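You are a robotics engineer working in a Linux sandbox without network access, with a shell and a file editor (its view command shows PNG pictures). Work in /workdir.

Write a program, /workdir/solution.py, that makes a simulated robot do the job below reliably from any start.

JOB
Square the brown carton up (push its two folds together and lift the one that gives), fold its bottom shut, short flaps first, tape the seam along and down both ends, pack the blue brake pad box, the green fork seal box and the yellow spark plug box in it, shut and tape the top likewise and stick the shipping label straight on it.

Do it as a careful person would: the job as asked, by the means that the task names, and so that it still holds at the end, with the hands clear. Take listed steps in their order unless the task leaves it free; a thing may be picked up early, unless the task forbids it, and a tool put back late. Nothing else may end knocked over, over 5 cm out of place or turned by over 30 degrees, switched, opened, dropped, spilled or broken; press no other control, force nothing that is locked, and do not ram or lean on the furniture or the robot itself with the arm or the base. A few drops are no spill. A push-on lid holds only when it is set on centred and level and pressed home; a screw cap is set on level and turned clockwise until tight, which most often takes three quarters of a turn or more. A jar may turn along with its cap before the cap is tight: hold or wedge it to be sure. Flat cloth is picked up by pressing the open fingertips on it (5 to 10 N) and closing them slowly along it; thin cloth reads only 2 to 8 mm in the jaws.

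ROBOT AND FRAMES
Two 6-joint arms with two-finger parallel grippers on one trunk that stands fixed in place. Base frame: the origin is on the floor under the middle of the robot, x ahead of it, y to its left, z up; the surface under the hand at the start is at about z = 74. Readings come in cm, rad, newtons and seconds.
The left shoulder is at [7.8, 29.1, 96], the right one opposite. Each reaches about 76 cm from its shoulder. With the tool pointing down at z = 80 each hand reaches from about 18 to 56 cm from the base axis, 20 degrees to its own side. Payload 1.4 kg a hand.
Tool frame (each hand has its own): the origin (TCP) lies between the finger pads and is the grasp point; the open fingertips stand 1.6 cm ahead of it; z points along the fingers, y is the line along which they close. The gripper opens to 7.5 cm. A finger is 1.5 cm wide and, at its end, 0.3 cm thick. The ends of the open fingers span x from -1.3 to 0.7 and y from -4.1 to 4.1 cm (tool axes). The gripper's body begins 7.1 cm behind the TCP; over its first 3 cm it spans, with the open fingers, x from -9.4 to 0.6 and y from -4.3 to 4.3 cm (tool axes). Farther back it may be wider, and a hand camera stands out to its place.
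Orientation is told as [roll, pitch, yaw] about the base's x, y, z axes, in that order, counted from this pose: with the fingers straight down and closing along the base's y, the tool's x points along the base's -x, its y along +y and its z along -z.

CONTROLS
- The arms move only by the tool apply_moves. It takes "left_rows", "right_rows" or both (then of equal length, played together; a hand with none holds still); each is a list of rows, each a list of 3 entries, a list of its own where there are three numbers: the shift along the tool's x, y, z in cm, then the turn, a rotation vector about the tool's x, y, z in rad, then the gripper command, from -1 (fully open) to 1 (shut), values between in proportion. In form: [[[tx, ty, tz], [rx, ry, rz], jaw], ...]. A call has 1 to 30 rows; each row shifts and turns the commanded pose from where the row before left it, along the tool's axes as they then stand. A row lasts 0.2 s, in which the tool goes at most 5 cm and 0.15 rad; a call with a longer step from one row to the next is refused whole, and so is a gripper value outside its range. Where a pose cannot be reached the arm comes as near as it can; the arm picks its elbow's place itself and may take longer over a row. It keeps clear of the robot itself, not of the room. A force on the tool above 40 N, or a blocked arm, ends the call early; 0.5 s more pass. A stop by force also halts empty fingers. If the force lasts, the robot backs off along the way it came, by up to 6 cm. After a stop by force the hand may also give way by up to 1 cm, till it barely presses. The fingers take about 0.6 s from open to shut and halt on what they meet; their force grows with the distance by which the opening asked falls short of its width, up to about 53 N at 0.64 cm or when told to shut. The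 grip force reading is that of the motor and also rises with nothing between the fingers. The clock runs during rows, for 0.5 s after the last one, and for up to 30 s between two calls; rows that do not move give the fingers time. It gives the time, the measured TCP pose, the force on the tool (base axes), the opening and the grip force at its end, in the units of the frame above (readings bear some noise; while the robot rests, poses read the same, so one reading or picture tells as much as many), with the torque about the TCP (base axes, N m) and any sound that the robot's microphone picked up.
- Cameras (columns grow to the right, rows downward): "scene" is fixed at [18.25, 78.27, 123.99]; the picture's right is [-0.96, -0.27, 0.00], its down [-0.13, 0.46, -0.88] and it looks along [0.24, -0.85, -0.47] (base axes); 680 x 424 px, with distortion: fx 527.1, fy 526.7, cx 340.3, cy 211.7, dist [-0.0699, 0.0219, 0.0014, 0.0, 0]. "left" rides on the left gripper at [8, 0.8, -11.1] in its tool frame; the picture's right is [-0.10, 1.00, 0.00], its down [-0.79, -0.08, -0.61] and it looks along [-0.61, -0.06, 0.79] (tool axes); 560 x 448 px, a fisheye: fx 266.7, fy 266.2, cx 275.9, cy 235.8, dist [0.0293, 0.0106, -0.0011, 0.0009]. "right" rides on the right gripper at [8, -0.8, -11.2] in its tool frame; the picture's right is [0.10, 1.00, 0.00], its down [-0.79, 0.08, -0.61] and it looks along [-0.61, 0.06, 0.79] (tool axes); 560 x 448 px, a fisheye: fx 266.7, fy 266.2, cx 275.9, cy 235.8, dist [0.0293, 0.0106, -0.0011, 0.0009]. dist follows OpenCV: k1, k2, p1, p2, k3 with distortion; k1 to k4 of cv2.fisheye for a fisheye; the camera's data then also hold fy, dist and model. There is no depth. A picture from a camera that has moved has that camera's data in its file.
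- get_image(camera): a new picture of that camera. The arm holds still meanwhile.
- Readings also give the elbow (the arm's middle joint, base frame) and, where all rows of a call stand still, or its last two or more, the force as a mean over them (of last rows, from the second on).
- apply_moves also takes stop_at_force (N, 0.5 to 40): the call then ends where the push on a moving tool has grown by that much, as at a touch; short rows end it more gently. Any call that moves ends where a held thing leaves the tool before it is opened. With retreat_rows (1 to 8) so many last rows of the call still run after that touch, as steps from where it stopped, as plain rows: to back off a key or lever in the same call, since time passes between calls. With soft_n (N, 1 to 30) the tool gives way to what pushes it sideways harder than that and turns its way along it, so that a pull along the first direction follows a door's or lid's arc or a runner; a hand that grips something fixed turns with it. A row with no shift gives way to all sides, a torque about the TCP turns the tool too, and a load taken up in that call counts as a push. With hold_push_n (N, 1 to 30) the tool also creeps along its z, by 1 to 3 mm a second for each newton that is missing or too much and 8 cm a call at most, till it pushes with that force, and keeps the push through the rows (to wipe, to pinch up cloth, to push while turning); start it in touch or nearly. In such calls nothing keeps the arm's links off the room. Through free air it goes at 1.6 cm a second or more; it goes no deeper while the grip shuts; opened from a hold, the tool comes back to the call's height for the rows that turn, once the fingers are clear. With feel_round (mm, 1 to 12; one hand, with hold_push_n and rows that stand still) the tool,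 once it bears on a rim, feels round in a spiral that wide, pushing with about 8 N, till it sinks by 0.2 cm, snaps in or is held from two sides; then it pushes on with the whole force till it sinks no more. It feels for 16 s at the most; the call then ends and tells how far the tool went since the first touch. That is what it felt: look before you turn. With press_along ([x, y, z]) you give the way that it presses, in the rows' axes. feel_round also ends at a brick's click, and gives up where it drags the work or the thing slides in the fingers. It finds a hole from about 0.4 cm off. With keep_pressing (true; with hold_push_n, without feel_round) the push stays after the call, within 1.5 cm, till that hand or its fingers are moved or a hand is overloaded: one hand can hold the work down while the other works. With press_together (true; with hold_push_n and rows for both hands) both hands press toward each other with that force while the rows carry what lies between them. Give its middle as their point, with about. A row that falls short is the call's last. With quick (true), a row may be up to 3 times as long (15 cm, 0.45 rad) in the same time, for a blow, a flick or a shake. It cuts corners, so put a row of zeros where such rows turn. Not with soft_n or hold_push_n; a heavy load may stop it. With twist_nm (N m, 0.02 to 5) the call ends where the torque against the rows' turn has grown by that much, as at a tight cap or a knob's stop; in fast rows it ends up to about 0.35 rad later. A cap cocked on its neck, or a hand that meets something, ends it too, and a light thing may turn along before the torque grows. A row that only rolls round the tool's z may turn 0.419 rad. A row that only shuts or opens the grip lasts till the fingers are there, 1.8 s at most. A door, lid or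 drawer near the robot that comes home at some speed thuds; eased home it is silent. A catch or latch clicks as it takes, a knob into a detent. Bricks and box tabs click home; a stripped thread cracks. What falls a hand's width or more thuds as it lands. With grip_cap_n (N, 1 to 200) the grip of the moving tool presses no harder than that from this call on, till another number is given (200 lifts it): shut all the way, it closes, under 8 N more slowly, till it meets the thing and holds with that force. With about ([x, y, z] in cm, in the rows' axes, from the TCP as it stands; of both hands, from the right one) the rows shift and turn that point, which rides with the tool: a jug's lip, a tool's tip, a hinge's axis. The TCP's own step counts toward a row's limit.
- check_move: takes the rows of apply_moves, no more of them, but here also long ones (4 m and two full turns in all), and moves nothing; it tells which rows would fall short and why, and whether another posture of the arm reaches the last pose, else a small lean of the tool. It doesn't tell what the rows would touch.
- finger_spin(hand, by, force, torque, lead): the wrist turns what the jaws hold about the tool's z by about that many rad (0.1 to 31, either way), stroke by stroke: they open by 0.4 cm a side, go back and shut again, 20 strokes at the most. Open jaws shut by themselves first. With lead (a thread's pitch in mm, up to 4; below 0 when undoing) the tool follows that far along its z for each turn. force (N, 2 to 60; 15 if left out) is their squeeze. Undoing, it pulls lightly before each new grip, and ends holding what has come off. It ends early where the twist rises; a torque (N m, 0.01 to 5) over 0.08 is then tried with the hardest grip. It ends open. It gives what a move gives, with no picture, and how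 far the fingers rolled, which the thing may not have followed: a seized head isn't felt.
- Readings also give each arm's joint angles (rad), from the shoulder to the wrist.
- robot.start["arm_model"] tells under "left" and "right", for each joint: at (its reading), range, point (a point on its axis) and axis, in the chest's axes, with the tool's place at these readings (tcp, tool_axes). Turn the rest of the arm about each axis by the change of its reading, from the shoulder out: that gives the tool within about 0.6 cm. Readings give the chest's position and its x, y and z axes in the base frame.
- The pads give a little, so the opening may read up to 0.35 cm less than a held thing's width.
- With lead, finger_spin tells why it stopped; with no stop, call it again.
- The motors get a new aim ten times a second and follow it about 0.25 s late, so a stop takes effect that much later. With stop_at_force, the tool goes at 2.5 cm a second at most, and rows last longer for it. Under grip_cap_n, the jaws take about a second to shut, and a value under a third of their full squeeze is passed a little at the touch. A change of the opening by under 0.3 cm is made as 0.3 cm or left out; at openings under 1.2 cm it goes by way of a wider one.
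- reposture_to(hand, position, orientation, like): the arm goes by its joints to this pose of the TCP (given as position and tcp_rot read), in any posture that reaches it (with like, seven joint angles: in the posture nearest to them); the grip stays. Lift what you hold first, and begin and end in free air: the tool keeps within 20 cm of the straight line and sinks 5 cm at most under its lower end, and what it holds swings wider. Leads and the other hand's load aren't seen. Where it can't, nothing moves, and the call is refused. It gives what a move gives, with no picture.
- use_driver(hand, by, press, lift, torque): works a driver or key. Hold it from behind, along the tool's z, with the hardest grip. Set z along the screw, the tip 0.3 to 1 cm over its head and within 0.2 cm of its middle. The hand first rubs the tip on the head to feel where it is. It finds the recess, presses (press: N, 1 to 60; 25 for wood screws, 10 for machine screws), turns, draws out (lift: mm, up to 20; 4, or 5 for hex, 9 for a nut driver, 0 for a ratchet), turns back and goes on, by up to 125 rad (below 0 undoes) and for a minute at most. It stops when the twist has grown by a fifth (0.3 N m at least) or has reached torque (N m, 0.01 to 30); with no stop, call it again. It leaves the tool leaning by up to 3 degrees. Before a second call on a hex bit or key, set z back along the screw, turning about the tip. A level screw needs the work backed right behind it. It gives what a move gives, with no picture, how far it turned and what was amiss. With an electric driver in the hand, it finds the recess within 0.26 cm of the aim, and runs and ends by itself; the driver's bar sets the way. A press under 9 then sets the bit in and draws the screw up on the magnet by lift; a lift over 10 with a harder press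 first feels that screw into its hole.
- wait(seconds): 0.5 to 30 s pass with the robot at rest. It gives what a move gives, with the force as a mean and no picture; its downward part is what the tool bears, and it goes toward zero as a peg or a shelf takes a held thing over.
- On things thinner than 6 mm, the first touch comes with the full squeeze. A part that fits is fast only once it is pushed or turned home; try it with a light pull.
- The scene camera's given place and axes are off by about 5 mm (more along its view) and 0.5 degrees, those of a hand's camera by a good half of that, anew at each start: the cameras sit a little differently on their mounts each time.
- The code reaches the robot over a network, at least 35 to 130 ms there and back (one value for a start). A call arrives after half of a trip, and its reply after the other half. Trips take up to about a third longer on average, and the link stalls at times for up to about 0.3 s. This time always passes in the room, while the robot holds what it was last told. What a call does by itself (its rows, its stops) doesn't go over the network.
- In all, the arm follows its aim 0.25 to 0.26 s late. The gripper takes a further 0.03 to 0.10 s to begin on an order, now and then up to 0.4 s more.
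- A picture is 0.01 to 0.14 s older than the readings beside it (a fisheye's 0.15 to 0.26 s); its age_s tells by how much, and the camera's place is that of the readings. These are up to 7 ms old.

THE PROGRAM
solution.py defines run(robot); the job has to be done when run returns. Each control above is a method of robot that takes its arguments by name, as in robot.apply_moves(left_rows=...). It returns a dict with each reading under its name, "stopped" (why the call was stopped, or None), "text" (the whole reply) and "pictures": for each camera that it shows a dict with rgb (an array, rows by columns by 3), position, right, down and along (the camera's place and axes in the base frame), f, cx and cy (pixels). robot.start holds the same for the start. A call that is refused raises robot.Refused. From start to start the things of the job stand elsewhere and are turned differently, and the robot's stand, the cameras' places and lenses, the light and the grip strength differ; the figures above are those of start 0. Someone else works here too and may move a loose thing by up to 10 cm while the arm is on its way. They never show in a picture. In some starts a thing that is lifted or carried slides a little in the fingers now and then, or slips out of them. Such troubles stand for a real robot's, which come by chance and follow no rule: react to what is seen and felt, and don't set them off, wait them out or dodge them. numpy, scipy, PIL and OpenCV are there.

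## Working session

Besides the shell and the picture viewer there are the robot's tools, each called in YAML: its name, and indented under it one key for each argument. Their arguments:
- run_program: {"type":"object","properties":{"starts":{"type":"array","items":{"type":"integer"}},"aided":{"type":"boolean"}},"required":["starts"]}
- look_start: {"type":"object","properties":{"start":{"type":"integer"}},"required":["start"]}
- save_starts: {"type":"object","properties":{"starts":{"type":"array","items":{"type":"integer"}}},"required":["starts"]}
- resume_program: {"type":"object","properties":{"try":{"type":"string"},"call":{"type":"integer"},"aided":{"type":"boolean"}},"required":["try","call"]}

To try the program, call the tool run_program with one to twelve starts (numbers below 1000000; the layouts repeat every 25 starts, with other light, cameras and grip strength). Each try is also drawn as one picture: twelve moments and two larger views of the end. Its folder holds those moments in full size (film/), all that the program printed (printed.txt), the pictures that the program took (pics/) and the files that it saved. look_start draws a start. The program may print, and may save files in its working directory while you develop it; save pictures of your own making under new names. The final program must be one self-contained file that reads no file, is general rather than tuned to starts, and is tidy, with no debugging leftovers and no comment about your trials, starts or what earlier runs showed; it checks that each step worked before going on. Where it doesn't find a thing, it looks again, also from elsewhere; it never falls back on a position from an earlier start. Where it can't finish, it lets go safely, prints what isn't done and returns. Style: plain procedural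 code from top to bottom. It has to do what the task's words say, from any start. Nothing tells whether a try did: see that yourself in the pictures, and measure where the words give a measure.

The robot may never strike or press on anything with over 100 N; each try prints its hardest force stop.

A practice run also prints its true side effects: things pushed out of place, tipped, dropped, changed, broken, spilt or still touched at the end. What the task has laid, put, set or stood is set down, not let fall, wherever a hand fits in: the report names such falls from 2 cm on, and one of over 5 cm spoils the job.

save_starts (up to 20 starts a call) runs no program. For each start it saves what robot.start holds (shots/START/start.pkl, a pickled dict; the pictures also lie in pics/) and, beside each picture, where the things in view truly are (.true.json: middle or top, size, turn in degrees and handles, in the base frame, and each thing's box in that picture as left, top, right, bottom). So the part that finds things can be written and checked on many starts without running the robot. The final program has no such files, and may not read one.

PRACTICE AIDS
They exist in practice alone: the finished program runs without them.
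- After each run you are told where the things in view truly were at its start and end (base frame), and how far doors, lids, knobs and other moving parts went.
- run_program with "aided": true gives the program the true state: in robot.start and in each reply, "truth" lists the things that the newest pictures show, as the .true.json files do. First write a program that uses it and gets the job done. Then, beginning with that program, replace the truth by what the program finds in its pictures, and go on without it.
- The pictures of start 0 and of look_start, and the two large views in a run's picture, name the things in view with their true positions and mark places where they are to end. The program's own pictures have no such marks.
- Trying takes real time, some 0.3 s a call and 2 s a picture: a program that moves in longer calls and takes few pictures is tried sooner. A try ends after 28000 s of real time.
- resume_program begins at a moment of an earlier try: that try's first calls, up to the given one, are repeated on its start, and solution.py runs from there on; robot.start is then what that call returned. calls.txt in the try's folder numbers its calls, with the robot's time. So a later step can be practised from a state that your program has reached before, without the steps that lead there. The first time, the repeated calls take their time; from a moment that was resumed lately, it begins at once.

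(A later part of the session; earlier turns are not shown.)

```bash
cd /workdir; cat src/d_find.py
```

```text
# ---------------------------------------------------------------- finding the gun, the boxes and the label

# The gun's axes: origin in its roller, x from the handle to the nose, y toward the roll, z along the roller.
GUN = [block((-15.7, -5.1), (0.6, 11.1), (-2.9, 2.9)), block((-6, 1.2), (-1.2, 3.5), (-2.9, 2.9)), block((-29.4, -15), (1.9, 4.5), (-1.6, 1.6))]
HUB = vec(-10.4, 5.85, 2.4)
GUN_RED = [block((-29.3, -16.7), (2.15, 4.25), (-1.35, 1.35))] + [(HUB, rot(EZ, a), vec(3.7, 0.72, 0.05)) for a in np.arange(0, 180, 22.5)]
BOXES = {"blue": (133, vec(9.5, 5.0, 2.8)), "green": (-151, vec(7.5, 5.6, 2.6)), "yellow": (-85, vec(9.0, 2.6, 2.6))}
TRAY_FLOOR, LABEL_HIGH, LABEL = TABLE + 0.4, TABLE + 7.5, vec(11.4, 7.6)


def refine(cams, fields, blocks, x, z, reaches=(12, 8, 5, 3, 3), step=0.8, hiding=()):
    """x, y and heading of a thing that stands level, and the best share of its outline that a picture shows there."""
    x, shares = fit(lambda x: (carried(upright(*x, z), blocks), cams), x, vec(*x), (1.5, 1.5, 8), fields, reaches, step, hiding)
    return x, shares.max()


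def around(x, y, reach):
    return x - reach, x + reach, y - reach, y + reach


def find_gun(cams, zone):
    """x, y and heading of the gun on the bench, or None."""
    fields = [hued(cam, RED, 17) for cam in cams]
    (x, y, yaw), score = best_rectangle(plan_view(cams, fields, TABLE + 3.8, zone), (13, 3), range(0, 180, 5), 1.5)
    both = [vec(*within(upright(x, y, a, 0), 22.8, -3.2, 0)[:2], a) for a in (yaw, yaw - 180)]
    hub = lambda x: within(upright(*x, TABLE + 2.9), *HUB) + 2 * np.vstack([np.eye(3), -np.eye(3)]) * (1, 1, 0)
    x = max(both, key=lambda x: sum(sample(field, project(cam, hub(x))).sum() for cam, field in zip(cams, fields)))
    x, share = refine(cams, fields, GUN_RED, x, TABLE + 2.9, (20, 12, 8, 5, 3, 3))
    log("gun", x, round(float(score), 2), round(float(share), 2))
    return x if share > 0.45 else None


def find_tray(cams, zone):
    """The block that the tray and the boxes in it take up."""
    X, Y, value, seen = plan_view(cams, [hued(cam, ORANGE, 12) for cam in cams], TABLE + 1.2, zone)
    count, parts, stats, _ = cv2.connectedComponentsWithStats(np.uint8(seen & (value > 0.5)))
    if count < 2 or stats[1:, 4].max() < 300:
        return None
    part = parts == 1 + stats[1:, 4].argmax()
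    (x, y), size, yaw = cv2.minAreaRect(np.float32(np.column_stack([X[part], Y[part]])))
    log("tray", vec(x, y, yaw), vec(*size))
    return vec(x, y, TABLE + 0.7), rot(EZ, yaw), vec(size[0] / 2 + 0.25, size[1] / 2 + 0.25, 0.7)


def find_box(cams, name, zone, floor=TRAY_FLOOR):
    """x, y and heading of a box, or None. Its top is coloured but for a white band along one side."""
    hue, size = BOXES[name]
    own = [cv2.morphologyEx(hued(cam, hue, 14 if name == "yellow" else 25), cv2.MORPH_CLOSE, np.ones((5, 5))) for cam in cams]
    x, score = best_rectangle(plan_view(cams, own, floor + size[2], zone, 0.25), size[:2] * (1, 0.7), range(0, 180, 5), 0.8)
    fields = [np.maximum(mine, np.clip(1 - hued(cam, ORANGE, 25) - bench(cam), 0, 1)) for cam, mine in zip(cams, own)]
    x, share = refine(cams, fields, [(np.zeros(3), np.eye(3), size / 2)], x, floor + size[2] / 2, step=0.5)
    log(name, x, round(float(score), 2), round(float(share), 2))
    return x if share > 0.3 and score > 0.35 else None


def brightness(cam):
    """Each pixel's brightness beside the bench's."""
    light = cam["rgb"][..., 1].astype(np.float32)
    return light / np.percentile(light[(norm(cam["tint"], axis=2) < 0.15) & (cam["free"] > 0) & (light > 90)], 75)


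def bench(cam):
    """1 where the picture is grey and no brighter than the bench."""
    light = brightness(cam)
    return np.float32(np.clip((0.25 - norm(cam["tint"], axis=2)) / 0.1, 0, 1) * np.clip(np.minimum((1.1 - light) / 0.05, (light - 0.5) / 0.2), 0, 1))


def whiteness(cam):
    light = cv2.morphologyEx(np.float32(brightness(cam) * (norm(cam["tint"], axis=2) < 0.25)), cv2.MORPH_CLOSE, np.ones((5, 5)))
    return np.clip((light - 0.5) / 0.6, 0, 1)


def find_label(cams, zone):
    """x, y and heading of the label on its dark feeder (away from the end that overhangs), or None."""
    dark = [np.float32(np.clip((0.75 - brightness(cam)) / 0.12, 0, 1) * (norm(cam["tint"], axis=2) < 0.45)) for cam in cams]
    X, Y, value, seen = plan_view(cams, dark, LABEL_HIGH, zone)
    light = plan_view(cams, [whiteness(cam) for cam in cams], LABEL_HIGH, zone)[2]
    u, v = np.mgrid[-20:21, -20:21] * 0.5
    best = (-np.inf,)
    for yaw in range(-60, 61, 4):
        a, b = u * cos(yaw) + v * sin(yaw), np.abs(v * cos(yaw) - u * sin(yaw))
        inside, rim = (np.abs(a) < 5.2) & (b < 3.3), (a > -2.8) & (a < 7.8) & (b < 5.6) & ((a > 6.2) | (b > 4.3))
        score = np.minimum(*(cv2.filter2D(np.float32(f * seen), -1, np.float32(k / k.sum()), borderType=cv2.BORDER_CONSTANT) for f, k in ((light, inside), (value, rim))))
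        k = np.unravel_index(score.argmax(), score.shape)
        best = max(best, (score[k], X[k], Y[k], yaw))
    x, share = refine(cams, [whiteness(cam) for cam in cams], [(np.zeros(3), np.eye(3), vec(*LABEL, 0.02) / 2)], best[1:], LABEL_HIGH, (8, 5, 3, 3), 0.5)
    log("label", x, round(float(best[0]), 2), round(float(share), 2))
    return x if share > 0.45 and best[0] > 0.5 else None


# ---------------------------------------------------------------- finding the carton

def cardboard(cam):
    """1 where the picture shows the carton or tape."""
    a, b = cv2.GaussianBlur(cam["tint"], (0, 0), 1.0).transpose(2, 0, 1)
    hue, strength = np.degrees(np.arctan2(b, a)), np.hypot(a, b)
    ends = np.minimum(hue + 74, np.interp(strength, (0.45, 0.6), (-36, -46)) - hue)
    return np.float32(np.clip(ends / 8 + 0.5, 0, 1) * np.clip((strength - 0.1) / 0.2, 0, 1))


def note_carton(place, shape):
    S.place, S.shape, S.room["carton"] = place, shape, panels(place, *shape)


def with_flaps(shape, angles):
    return shape[0], shape[1], tuple(angles.get(k, a) for k, a in enumerate(shape[2]))


def find_carton(cams, place, shape, loose=(), squares=()):
    """The carton's pose and shape near the expected ones, and how well they fit (1: wholly).
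    The upper flaps named in loose may stand at other angles, and the corner at any of the angles in squares."""
    fields, hiding = [cardboard(cam) for cam in cams], [b for name in ("feeder", "gun") for b in S.room.get(name, [])]

    def model(x):
        now = with_flaps((x[3], *shape[1:]), dict(zip(loose, x[4:])))
        return resting((place[0] + (x[0], x[1], 0), rot(EZ, x[2]) @ place[1]), now), now

    views = []
    for cam, field in zip(cams, fields):
        v, u = np.nonzero(cam["free"][::9, ::9] > 0.5)
        dirs = rays(cam, 9.0 * np.column_stack([u, v]))
        keep = np.isfinite(depth(cam["position"], dirs, [(place[0], np.eye(3), vec(30, 34, 16))])) | (norm(cam["position"] - place[0]) < 45)
        keep &= np.isinf(depth(cam["position"], dirs, hiding))
        views.append((cam["position"], dirs[keep], 2 * field[9 * v, 9 * u][keep] - 1, min(1.0, 100 / max(1, np.sum(field[9 * v, 9 * u][keep])))))

    def covered(x):
        now = model(x)
        return [(values[np.isfinite(depth(origin, dirs, panels(now[0], *now[1])))], w) for origin, dirs, values, w in views]

    x = prior = vec(0, 0, 0, shape[0], *(shape[2][k] for k in loose))
    worth = lambda x: sum(values.sum() * w for values, w in covered(x)) - 0.15 * norm(x[:3] / (1, 1, 3))
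    for size in (4, 2, 1):
        for i, offsets in ((3, np.array(squares) - x[3]), (1, size * np.arange(-3, 4)), (0, size * np.arange(-3, 4)), (2, 2.5 * size * np.arange(-3, 4))):
            x = max([x] + [x + d * np.eye(len(x))[i] for d in offsets], key=worth)

    def build(x):
        now, errors = model(x[:len(prior)]), x[len(prior):].reshape(-1, 3)
        return panels(now[0], *now[1]), [dict(cam, position=cam["position"] + e) for cam, e in zip(cams, errors)]

    start = np.r_[x, np.zeros(3 * len(cams))]
    spread = np.r_[1, 1, 3, 1.5, np.full(len(loose), 6), np.repeat([0.15 if cam["name"] == "scene" else 0.05 for cam in cams], 3)]
    x, shares = fit(build, start, start, spread, fields, (18, 12, 7, 4, 3, 3), hiding=hiding)
    x = x[:len(prior)]
    inside = [np.mean(values > 0) for values, _ in covered(x) if len(values) > 15]
    log("carton", x, shares, np.array(inside), *dev_carton(*model(x)))
    return *model(x), min(np.sort(shares)[-2:].mean() / 0.7, (np.mean(inside or [0]) - 0.6) / 0.3, 1.0)


def survey(loose=(), squares=()):
    """Look at the carton with the scene's camera and with each free hand, from elsewhere if need be."""
    free = [hand for hand in HANDS if not S.thing[hand]]
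    for back, high, turned in ((26, 22, 0), (30, 28, 20), (22, 30, -15)):
        for hand in free:
            travel(hand, vantage(hand, corners(*S.room["carton"]), back, high, turned * side_of(hand)), OPEN)
        stay(*HANDS, n=1)
        place, shape, quality = find_carton([look(name) for name in S.cal], S.place, S.shape, loose, squares)
        if quality > 0.6:
            return note_carton(place, shape)
    raise Trouble("the carton was not found")


def confirm(limit=1.0):
    """Look at the carton from where the hands are, and give up the step if it is not where it was."""
    place, shape, quality = find_carton([look(name) for name in S.cal], S.place, S.shape)
    moved = norm(place[0] - S.place[0]) + 0.15 * norm(turn_of(place[1] @ S.place[1].T))
    if quality > 0.6:
        note_carton(place, shape)
        if moved > limit:
            raise Trouble("the carton has moved")
```

```bash
cd /workdir; cat src/a_geom.py src/b_arm.py
```

```text
import functools
import itertools
import math
import re

import cv2
import numpy as np
from scipy.spatial.distance import cdist
from scipy.spatial.transform import Rotation

HANDS = ("left", "right")
EX, EY, EZ = np.eye(3)
DOWN = np.diag([-1.0, 1.0, -1.0])
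rad, deg, norm = math.radians, math.degrees, np.linalg.norm


class Trouble(Exception):
    """A step cannot be done."""


# ---------------------------------------------------------------- geometry
# Lengths are in cm, angles in degrees (joints: radians). A pose is (point, axes);
# a block is (middle, axes, half sizes).

def vec(*a):
    return np.array(a, float)


def unit(v):
    return np.asarray(v, float) / norm(v, axis=-1, keepdims=True)


def sin(degrees):
    return math.sin(rad(degrees))


def cos(degrees):
    return math.cos(rad(degrees))


def turn(w):
    """Rotation by a rotation vector in degrees."""
    return cv2.Rodrigues(np.radians(np.asarray(w, float)))[0]


def rot(axis, degrees):
    return turn(unit(axis) * degrees)


def turn_of(R):
    return np.degrees(Rotation.from_matrix(R).as_rotvec())


def heading(v):
    return deg(math.atan2(v[1], v[0]))


def wrap(angle, period=360.0):
    return (angle + period / 2) % period - period / 2


def tool(yaw=0.0, pitch=0.0, roll=0.0, side=0.0):
    """Tool axes: fingers down, raised by pitch toward the heading yaw, leant to the left by side, rolled."""
    return rot(EZ, yaw) @ rot(EY, -pitch) @ rot(EX, side) @ rot(EZ, roll) @ DOWN


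def at(place, R, point):
    """The pose that puts a point, given in the tool's axes, at a place."""
    return np.asarray(place, float) - R @ np.asarray(point, float), R


def between(a, b, t):
    return a[0] + (b[0] - a[0]) * t, a[1] @ turn(turn_of(a[1].T @ b[1]) * t)


def line(a, b, n):
    return [between(a, b, i / n) for i in range(1, n + 1)]


def steps(a, b, cm, degrees):
    return max(1, math.ceil(max(norm(b[0] - a[0]) / cm, norm(turn_of(a[1].T @ b[1])) / degrees)))


def depth(origin, dirs, blocks):
    """Distance along each ray to the nearest block (inf where there is none)."""
    best = np.full(len(dirs), np.inf)
    for c, A, s in blocks:
        o, d = (origin - c) @ A, dirs @ A + 1e-12
        t0, t1 = (-s - o) / d, (s - o) / d
        near, far = np.minimum(t0, t1).max(1), np.maximum(t0, t1).min(1)
        best = np.where((near < far) & (near > 0), np.minimum(best, near), best)
    return best


def clearance(points, blocks):
    """Distance from each point to the nearest block (below 0: inside)."""
    c, A, s = (np.array(part) for part in zip(*blocks))
    d = np.abs((points - c[:, None]) @ A) - s[:, None]
    return (np.sqrt((np.maximum(d, 0) ** 2).sum(2)) + np.minimum(d.max(2), 0)).min(0)


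def within(frame, *point):
    return frame[0] + frame[1] @ vec(*point)


def upright(x, y, yaw, z):
    return vec(x, y, z), rot(EZ, yaw)


def carried(frame, blocks):
    return [(within(frame, *c), frame[1] @ A, s) for c, A, s in blocks]


def corners(*blocks):
    return np.vstack([c + (np.array(list(itertools.product((-1, 1), repeat=3))) * s) @ A.T for c, A, s in blocks])


def swung(goal, hinge, axis, angle):
    Q = rot(axis, angle)
    return hinge + Q @ (goal[0] - hinge), Q @ goal[1]


def shifted(goal, by):
    return goal[0] + by, goal[1]


def block(x, y, z):
    """The upright block between these bounds."""
    bounds = np.array([x, y, z], float)
    return bounds.mean(1), np.eye(3), (bounds[:, 1] - bounds[:, 0]) / 2


# ---------------------------------------------------------------- the arms

LIMITS = np.array([[-2.583, 3.019], [-1.536, 2.059], [0.035, 3.054], [-1.536, 1.536], [0.035, 3.107], [-2.059, 2.059]])
UPPER, FORE, CRANK = 26.4, math.hypot(24.5, 6.0), math.atan2(6.0, 24.5)
STIFFNESS = vec(80, 80, 80, 10, 10, 10)                     # of the motors, N m per rad
FLEX = np.radians([0.05, 0.045, 0.08, 0.32, 0.6, 0.5])      # behind the motors, rad per N m
BACKLASH = np.radians([0.16, 0.08, 0.04, 0.03, 0.08, 0.09])
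SAG = np.radians([0, -0.1, -0.2, 0, 0, 0])
TIP = vec(-0.2, 0, 1.6)
OPEN = 7.5


class S:
    """What the program keeps between its steps."""
    robot = last = None
    cal = {}    # per camera: errors of the arm's base (6), its joints (6) and the camera's mount (6)
    cmd = {}    # pose last commanded, as the motors count it
    aim = {}    # true pose last wanted
    lag = {}    # side of each joint's friction band, -1 to 1
    trim = {}   # joint offsets that make up for what is left of the sag
    push = {}   # force that the hand is to exert, and where (tool axes)
    load = {}   # weight that the hand carries, and where (tool axes)
    gap = {}    # opening last asked for
    held = {}   # points of what the hand carries (tool axes)
    thing = {}  # name of what the hand carries
    room = {}   # blocks of each thing to keep clear of
    white = {}  # tint of the bench in each camera
    eye = {}    # a picture by each hand's camera, for planning where to look from
    spot = {}   # x, y and heading of each loose thing where it was last seen or set down
    heard = []  # sounds since the list was last emptied
    grip = None             # where and how the gun is held, in its own axes
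    place = shape = None    # the carton's pose; its corner angle and the angles of its lower and upper flaps


def side_of(hand):
    return 1 if hand == "left" else -1


def fk(hand, q):
    """Tool pose as the motors count it, and the six joints' points and axes."""
    s = side_of(hand)
    p, R, points, axes = vec(6, 30 * s, 96), np.eye(3), [], []
    for axis, angle, link in zip((-s * EZ, EY, EY, EY, s * EX, s * EZ), np.degrees(q) - (0, 0, 90, 90, 90, 0),
                                 ((2, 0, 0), (0, 0, UPPER), (24.5, 0, 6), (0, 0, -7.4), (0, 0, 0), (-4.4, 0, -16.63))):
        points.append(p)
        axes.append(R @ axis)
        R = R @ turn(axis * angle)
        p = p + R @ link
    return p, R @ DOWN, np.array(points), np.array(axes)


def ik(hand, p, R):
    """Joint angles for a pose as the motors count it, and their margin to the limits (below 0: out of reach)."""
    s = side_of(hand)
    w = p - R @ vec(4.4, 0, 16.63) - vec(6, 30 * s, 96)
    yaw = math.atan2(w[1], w[0])
    M = rot(EZ, -deg(yaw)) @ R @ DOWN
    pitch, side, roll = math.atan2(M[0, 2], M[2, 2]), -math.asin(np.clip(M[1, 2], -1, 1)), math.atan2(M[1, 0], M[1, 1])
    r, h = math.hypot(w[0], w[1]) - 2 + 7.4 * math.sin(pitch), w[2] + 7.4 * math.cos(pitch)
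    d = math.hypot(r, h)
    bend = math.acos(np.clip((d * d - UPPER**2 - FORE**2) / (2 * UPPER * FORE), -1, 1))
    lift = math.atan2(r, h) - math.atan2(FORE * math.sin(bend), UPPER + FORE * math.cos(bend))
    q = vec(-s * yaw, lift, bend + CRANK, pitch - lift - bend - CRANK + math.pi, math.pi / 2 + s * side, s * roll)
    return q, min(np.min(q - LIMITS[:, 0]), np.min(LIMITS[:, 1] - q), (UPPER + FORE - d) / 10, (math.hypot(w[0], w[1]) - 3) / 15)


def torques(hand, q, force, point):
    """Joint torques (N m) of a force at a point of the tool."""
    p, R, points, axes = fk(hand, q)
    return (np.cross(p + R @ point - points, force) * axes).sum(1) / 100


def weight(hand, q):
    """Joint torques (N m) of the arm's own weight."""
    p, R, points, axes = fk(hand, q)
    masses = [(1.47, points[1:3].mean(0), 2), (0.98, points[2:4].mean(0), 3), (0.47, points[3], 3),
              (0.4, points[4], 4), (0.8, p + R @ vec(-3, 0, -9), 6)]
    return sum((np.cross(c - points, -0.0981 * m * EZ) * axes).sum(1) * (np.arange(6) < n) for m, c, n in masses)


def friction(q):
    """How far each joint trails its aim; it grows with the weight that the joint bears."""
    fore, hand = math.sin(q[1] + q[2] - CRANK), math.sin(q[1] + q[2] + q[3] - math.pi)
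    return np.radians([0.38, 0.3 + 0.11 * abs(6.2 * math.sin(q[1]) + 5.2 * fore - 1.1 * hand), 0.8, 0.6 + 0.5 * abs(hand), 0.75, 0.65])


def effort(hand, q, push=None):
    """Joint torques that the hand's push and its load call for."""
    force, point = S.push[hand] if push is None else push
    return torques(hand, q, force, point) + torques(hand, q, S.load[hand][0] * EZ, S.load[hand][1])


def bent(hand, q):
    """Motor angles plus the give of the parts behind the motors."""
    return q + FLEX * (weight(hand, q) - effort(hand, q)) - BACKLASH * S.lag[hand]


def calibrated(hand, q, cal):
    """True tool pose for joint angles q."""
    p, R = fk(hand, q + np.radians(cal[6:12]))[:2]
    base, tilt = vec(6, 30 * side_of(hand), 96), turn(cal[3:6])
    return base + cal[:3] + tilt @ (p - base), tilt @ R


def solve(hand, goal):
    """Joint angles for a true tool pose, and their margin to the limits."""
    cal = S.cal[hand]
    base, tilt = vec(6, 30 * side_of(hand), 96), turn(cal[3:6])
    q, margin = ik(hand, base + tilt.T @ (goal[0] - cal[:3] - base), tilt.T @ goal[1])
    q = q - np.radians(cal[6:12])
    return q, min(margin, np.min(q - LIMITS[:, 0]), np.min(LIMITS[:, 1] - q))


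def reading(hand, reply=None):
    reply = reply or S.last
    return np.array(reply[hand + "_position"], float), Rotation.from_euler("xyz", reply[hand + "_tcp_rot"]).as_matrix() @ DOWN


def joints(hand):
    return bent(hand, ik(hand, *reading(hand))[0])


def pose(hand):
    return calibrated(hand, joints(hand), S.cal[hand])


def where(hand, point=TIP):
    p, R = pose(hand)
    return p + R @ point


def opening(hand):
    return S.last[hand + "_finger_gap"]


def hand_parts(goal, gap):
    """The hand as convex sets of points: two fingers, the body, the wrist and the camera."""
    def cuts(*rows):
        return np.array([(x, y, z) for z, xs, ys in rows for x in xs for y in ys], float)
    g, w = gap / 2, 5.9 - 0.15 * gap
    finger = cuts((1.6, (-1.0, 0.6), (g, g + 0.3)), (-1, (-2.6, 0.7), (g, g + 0.75)), (-6.6, (-8.0, 0.7), (g, g + 2.6)))
    parts = [finger, finger * (1, -1, 1), cuts((-7.1, (-9.4, 0.6), (-w, w)), (-10.1, (-9.4, 0.6), (-w, w))),
             cuts((-10, (-7.4, -1.4), (-3, 3)), (-19.5, (-7.4, -1.4), (-3, 3))),
             cuts((-9.8, (7.3, 10.5), (-2.3, 2.3)), (-13.5, (-1.4, 10.5), (-2.3, 2.3)))]
    return [goal[0] + part @ goal[1].T for part in parts]


def skeleton(hand, q):
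    """The arm as a line through its shoulder, elbow, crank and two wrist joints to the wrist's motor."""
    points, axes = fk(hand, q)[2:]
    crank = points[2] + rot(axes[2], deg(CRANK) - 90) @ (points[3] - points[2]) * 6 / FORE
    return np.array([*points[1:3], crank, *points[3:5], points[4] + 7 * side_of(hand) * axes[4] + 0.2 * (points[3] - points[4])])


def arm_parts(hand):
    """The arm's links as convex sets of points."""
    points = skeleton(hand, joints(hand) + np.radians(S.cal[hand][6:12])) + S.cal[hand][:3]
    ball = 4.6 * np.vstack([np.eye(3), -np.eye(3), unit(np.array(np.meshgrid(*[(-1, 1)] * 3)).reshape(3, -1).T)])
    return [np.vstack([a + ball, b + ball]) for a, b in zip(points, points[1:])]


# ---------------------------------------------------------------- moving

def resync(hand):
    """Take the measured pose as the commanded one, as the robot does when it is blocked."""
    S.lag[hand], S.trim[hand], S.push[hand] = np.zeros(6), np.zeros(6), (np.zeros(3), TIP)
    S.cmd[hand], S.aim[hand] = reading(hand), pose(hand)


def regain(hand):
    """Make the commanded pose known again after the arm has fallen short of it."""
    try:
        place, R = reading(hand)
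        S.last = S.robot.reposture_to(hand=hand, position=S.last[hand + "_position"], orientation=S.last[hand + "_tcp_rot"])
        resync(hand)
        S.cmd[hand] = place, R
    except S.robot.Refused:
        resync(hand)


def carry(hand, name, points=np.zeros((0, 3)), load=(0.0, TIP)):
    S.thing[hand], S.held[hand], S.load[hand] = name, points, load


def begin(robot):
    S.robot, S.last = robot, robot.start
    S.cal["scene"] = np.zeros(18)
    for hand in HANDS:
        S.cal[hand] = np.r_[0, 0, 0, 0, -1.0, np.zeros(13)]
        S.gap[hand] = min(OPEN, opening(hand))
        carry(hand, None)
        resync(hand)


def commands(hand, path, push):
    """Commanded poses for a path of true ones: each joint is aimed past its friction, sag and load."""
    before, (f0, point) = solve(hand, S.aim[hand])[0], S.push[hand]
    forces = push if np.ndim(push) == 2 else np.linspace(f0, f0 if push is None else push, len(path) + 1)[1:]
    solved = [solve(hand, goal) for goal in path]
    if min(margin for _, margin in solved) < 0.005:
        log("REACH", hand, *min(((q, m, g[0]) for (q, m), g in zip(solved, path)), key=lambda s: s[1]))
        raise Trouble(f"a place is out of the {hand} hand's reach")
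    out = []
    for (q, _), force in zip(solved, forces):
        S.push[hand] = (force, point)
        S.lag[hand] = np.clip(S.lag[hand] + (q - before) / rad(0.25), -1, 1)
        S.trim[hand] = S.trim[hand] * np.exp(-np.abs(q - before) / rad(8))
        before = q
        c = 2 * q - bent(hand, q) + S.lag[hand] * friction(q) + SAG + S.trim[hand] + effort(hand, q) / STIFFNESS
        c = np.clip(c, LIMITS[:, 0] + 0.01, LIMITS[:, 1] - 0.01)
        c[2] = max(c[2], CRANK + 0.12)
        out.append(fk(hand, c)[:2])
    S.aim[hand] = path[-1]
    return out


def leading(hand, goal, force):
    """The pose to aim for so that the soft arm stands at goal and its fingertips exert a force."""
    q = solve(hand, goal)[0]
    return calibrated(hand, q + torques(hand, q, force, TIP) * (1 / STIFFNESS + FLEX), S.cal[hand])


def bearable(hand, goal, force):
    """The force, cut down so that the arm does not count as blocked for trailing its aim at the end of a call."""
    return force * min(1, 7.5 / norm(leading(hand, goal, force)[0] - goal[0]))


def play(paths, push=None, gap=None, lenient=0, **options):
    """Run a path of true poses for one hand or both, going over to the given pushes and openings.
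    If lenient, it goes on that many times after a stop that has left the hands on their way, pushing a little less."""
    push, gap = push or {}, gap or {}
    n = max(len(path) for path in paths.values())
    aims = {h: (path + [path[-1]] * n)[:n] for h, path in paths.items()}
    gaps = {h: np.linspace(S.gap[h], gap.get(h, S.gap[h]), n + 1)[1:] for h in paths}
    track = {h: [(S.cmd[h], S.aim[h], 0)] for h in paths}
    cmds = {h: commands(h, aims[h], push.get(h)) for h in paths}
    S.gap.update(gap)
    rows = {h: [] for h in paths}
    for i in range(n):
        k = max(steps(S.cmd[h], cmds[h][i], 4.85, 8.3) for h in paths)
        for h in paths:
            for q, Q in line(S.cmd[h], cmds[h][i], k):
                p, R = S.cmd[h]
                t, w = (R.T @ (q - p)).round(2), np.radians(turn_of(R.T @ Q)).round(3)
                t, w = t * (norm(t) > 0.045), w * (norm(w) > 0.0025)
                rows[h].append([t.tolist(), w.tolist(), float(1 - 2 * gaps[h][i] / OPEN)])
                S.cmd[h] = (p + R @ t, R @ turn(np.degrees(w)))
                track[h].append((S.cmd[h], aims[h][i], i))
    for k in range(0, len(rows[h]), 30):
        S.last = S.robot.apply_moves(**{h + "_rows": r[k:k + 30] for h, r in rows.items()}, **options)
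        log_reply()
        S.heard += re.findall(r"rip|snap|thud", "".join(re.findall(r"heard.*", S.last["text"])))
        if "out of reach" in S.last["text"]:
            for h in paths:
                regain(h)
            raise Trouble("an arm fell short of its way")
        if S.last["stopped"]:
            found = re.search(r"row (\d+)", S.last["stopped"])
            end, wanted = min(k + (int(found.group(1)) if found else 30), len(rows[h])), dict(S.push)
            for h in paths:
                if "measured one" in S.last["stopped"]:
                    resync(h)
                else:
                    S.cmd[h], S.aim[h], _ = min(track[h][k:end + 1], key=lambda t: norm(t[0][0] - reading(h)[0]))
            ahead = {h: aims[h][track[h][end][2]:] for h in paths}
            if not lenient or max(norm(pose(h)[0] - ahead[h][0][0]) for h in paths) > 2.5:
                raise Trouble("a move was " + S.last["stopped"])
            S.push.update({h: (0.85 * wanted[h][0], wanted[h][1]) for h in paths})
            return play({h: ahead[h] + ahead[h][-1:] for h in paths}, lenient=lenient - 1, **options)


def move(v=4.0, n=1, push=None, gap=None, lenient=0, **goals):
    """Go in a straight line, at v cm a row and in at least n rows."""
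    n = max(n, *(steps(S.aim[h], goal, v, min(6.5, 2 + 2 * v)) for h, goal in goals.items()))
    play({h: line(S.aim[h], goal, n) for h, goal in goals.items()}, push, gap, lenient)


def swing(gap=None, **goals):
    """Go through free air by the joints."""
    ends = {h: (solve(h, S.aim[h])[0], solve(h, goal)[0]) for h, goal in goals.items()}
    n = max(int(np.abs(b - a).max() / 0.085) + 2 for a, b in ends.values())
    play({h: [calibrated(h, a + (b - a) * i / n, S.cal[h]) for i in range(1, n)] + [goals[h]] * 2
          for h, (a, b) in ends.items()}, gap=gap)


def stay(*hands, n=3, push=None, gap=None, **options):
    play({h: [S.aim[h]] * n for h in hands}, push, gap, **options)


def settle(*hands, tol=0.15, rounds=3):
    """Trim away what the hands have fallen short of their aims."""
    for _ in range(rounds):
        todo = [h for h in hands if norm(pose(h)[0] - S.aim[h][0]) > tol or norm(turn_of(pose(h)[1].T @ S.aim[h][1])) > 6 * tol]
        if not todo:
            return
        for h in todo:
            short = solve(h, S.aim[h])[0] - joints(h)
            off = np.abs(short) > np.radians([0.12, 0.12, 0.15, 0.25, 0.25, 0.5])
            S.trim[h] = np.where(off & (S.lag[h] * np.sign(short) > 0.9), S.trim[h] + 0.8 * short, S.trim[h])
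            S.lag[h] = np.where(off, np.sign(short), S.lag[h])
        stay(*todo, n=2)


def rest(seconds):
    S.last = S.robot.wait(seconds=seconds)


def miss(hand):
    """How far the point that pushes is from where it should be."""
    return where(hand, S.push[hand][1]) - within(S.aim[hand], *S.push[hand][1])


def shut(hand, force, thinnest, thickest):
    """Close the fingers; is something of this thickness between them?"""
    stay(hand, n=7, gap={hand: 0}, grip_cap_n=force)
    stay(hand)
    return thinnest <= opening(hand) <= thickest
```

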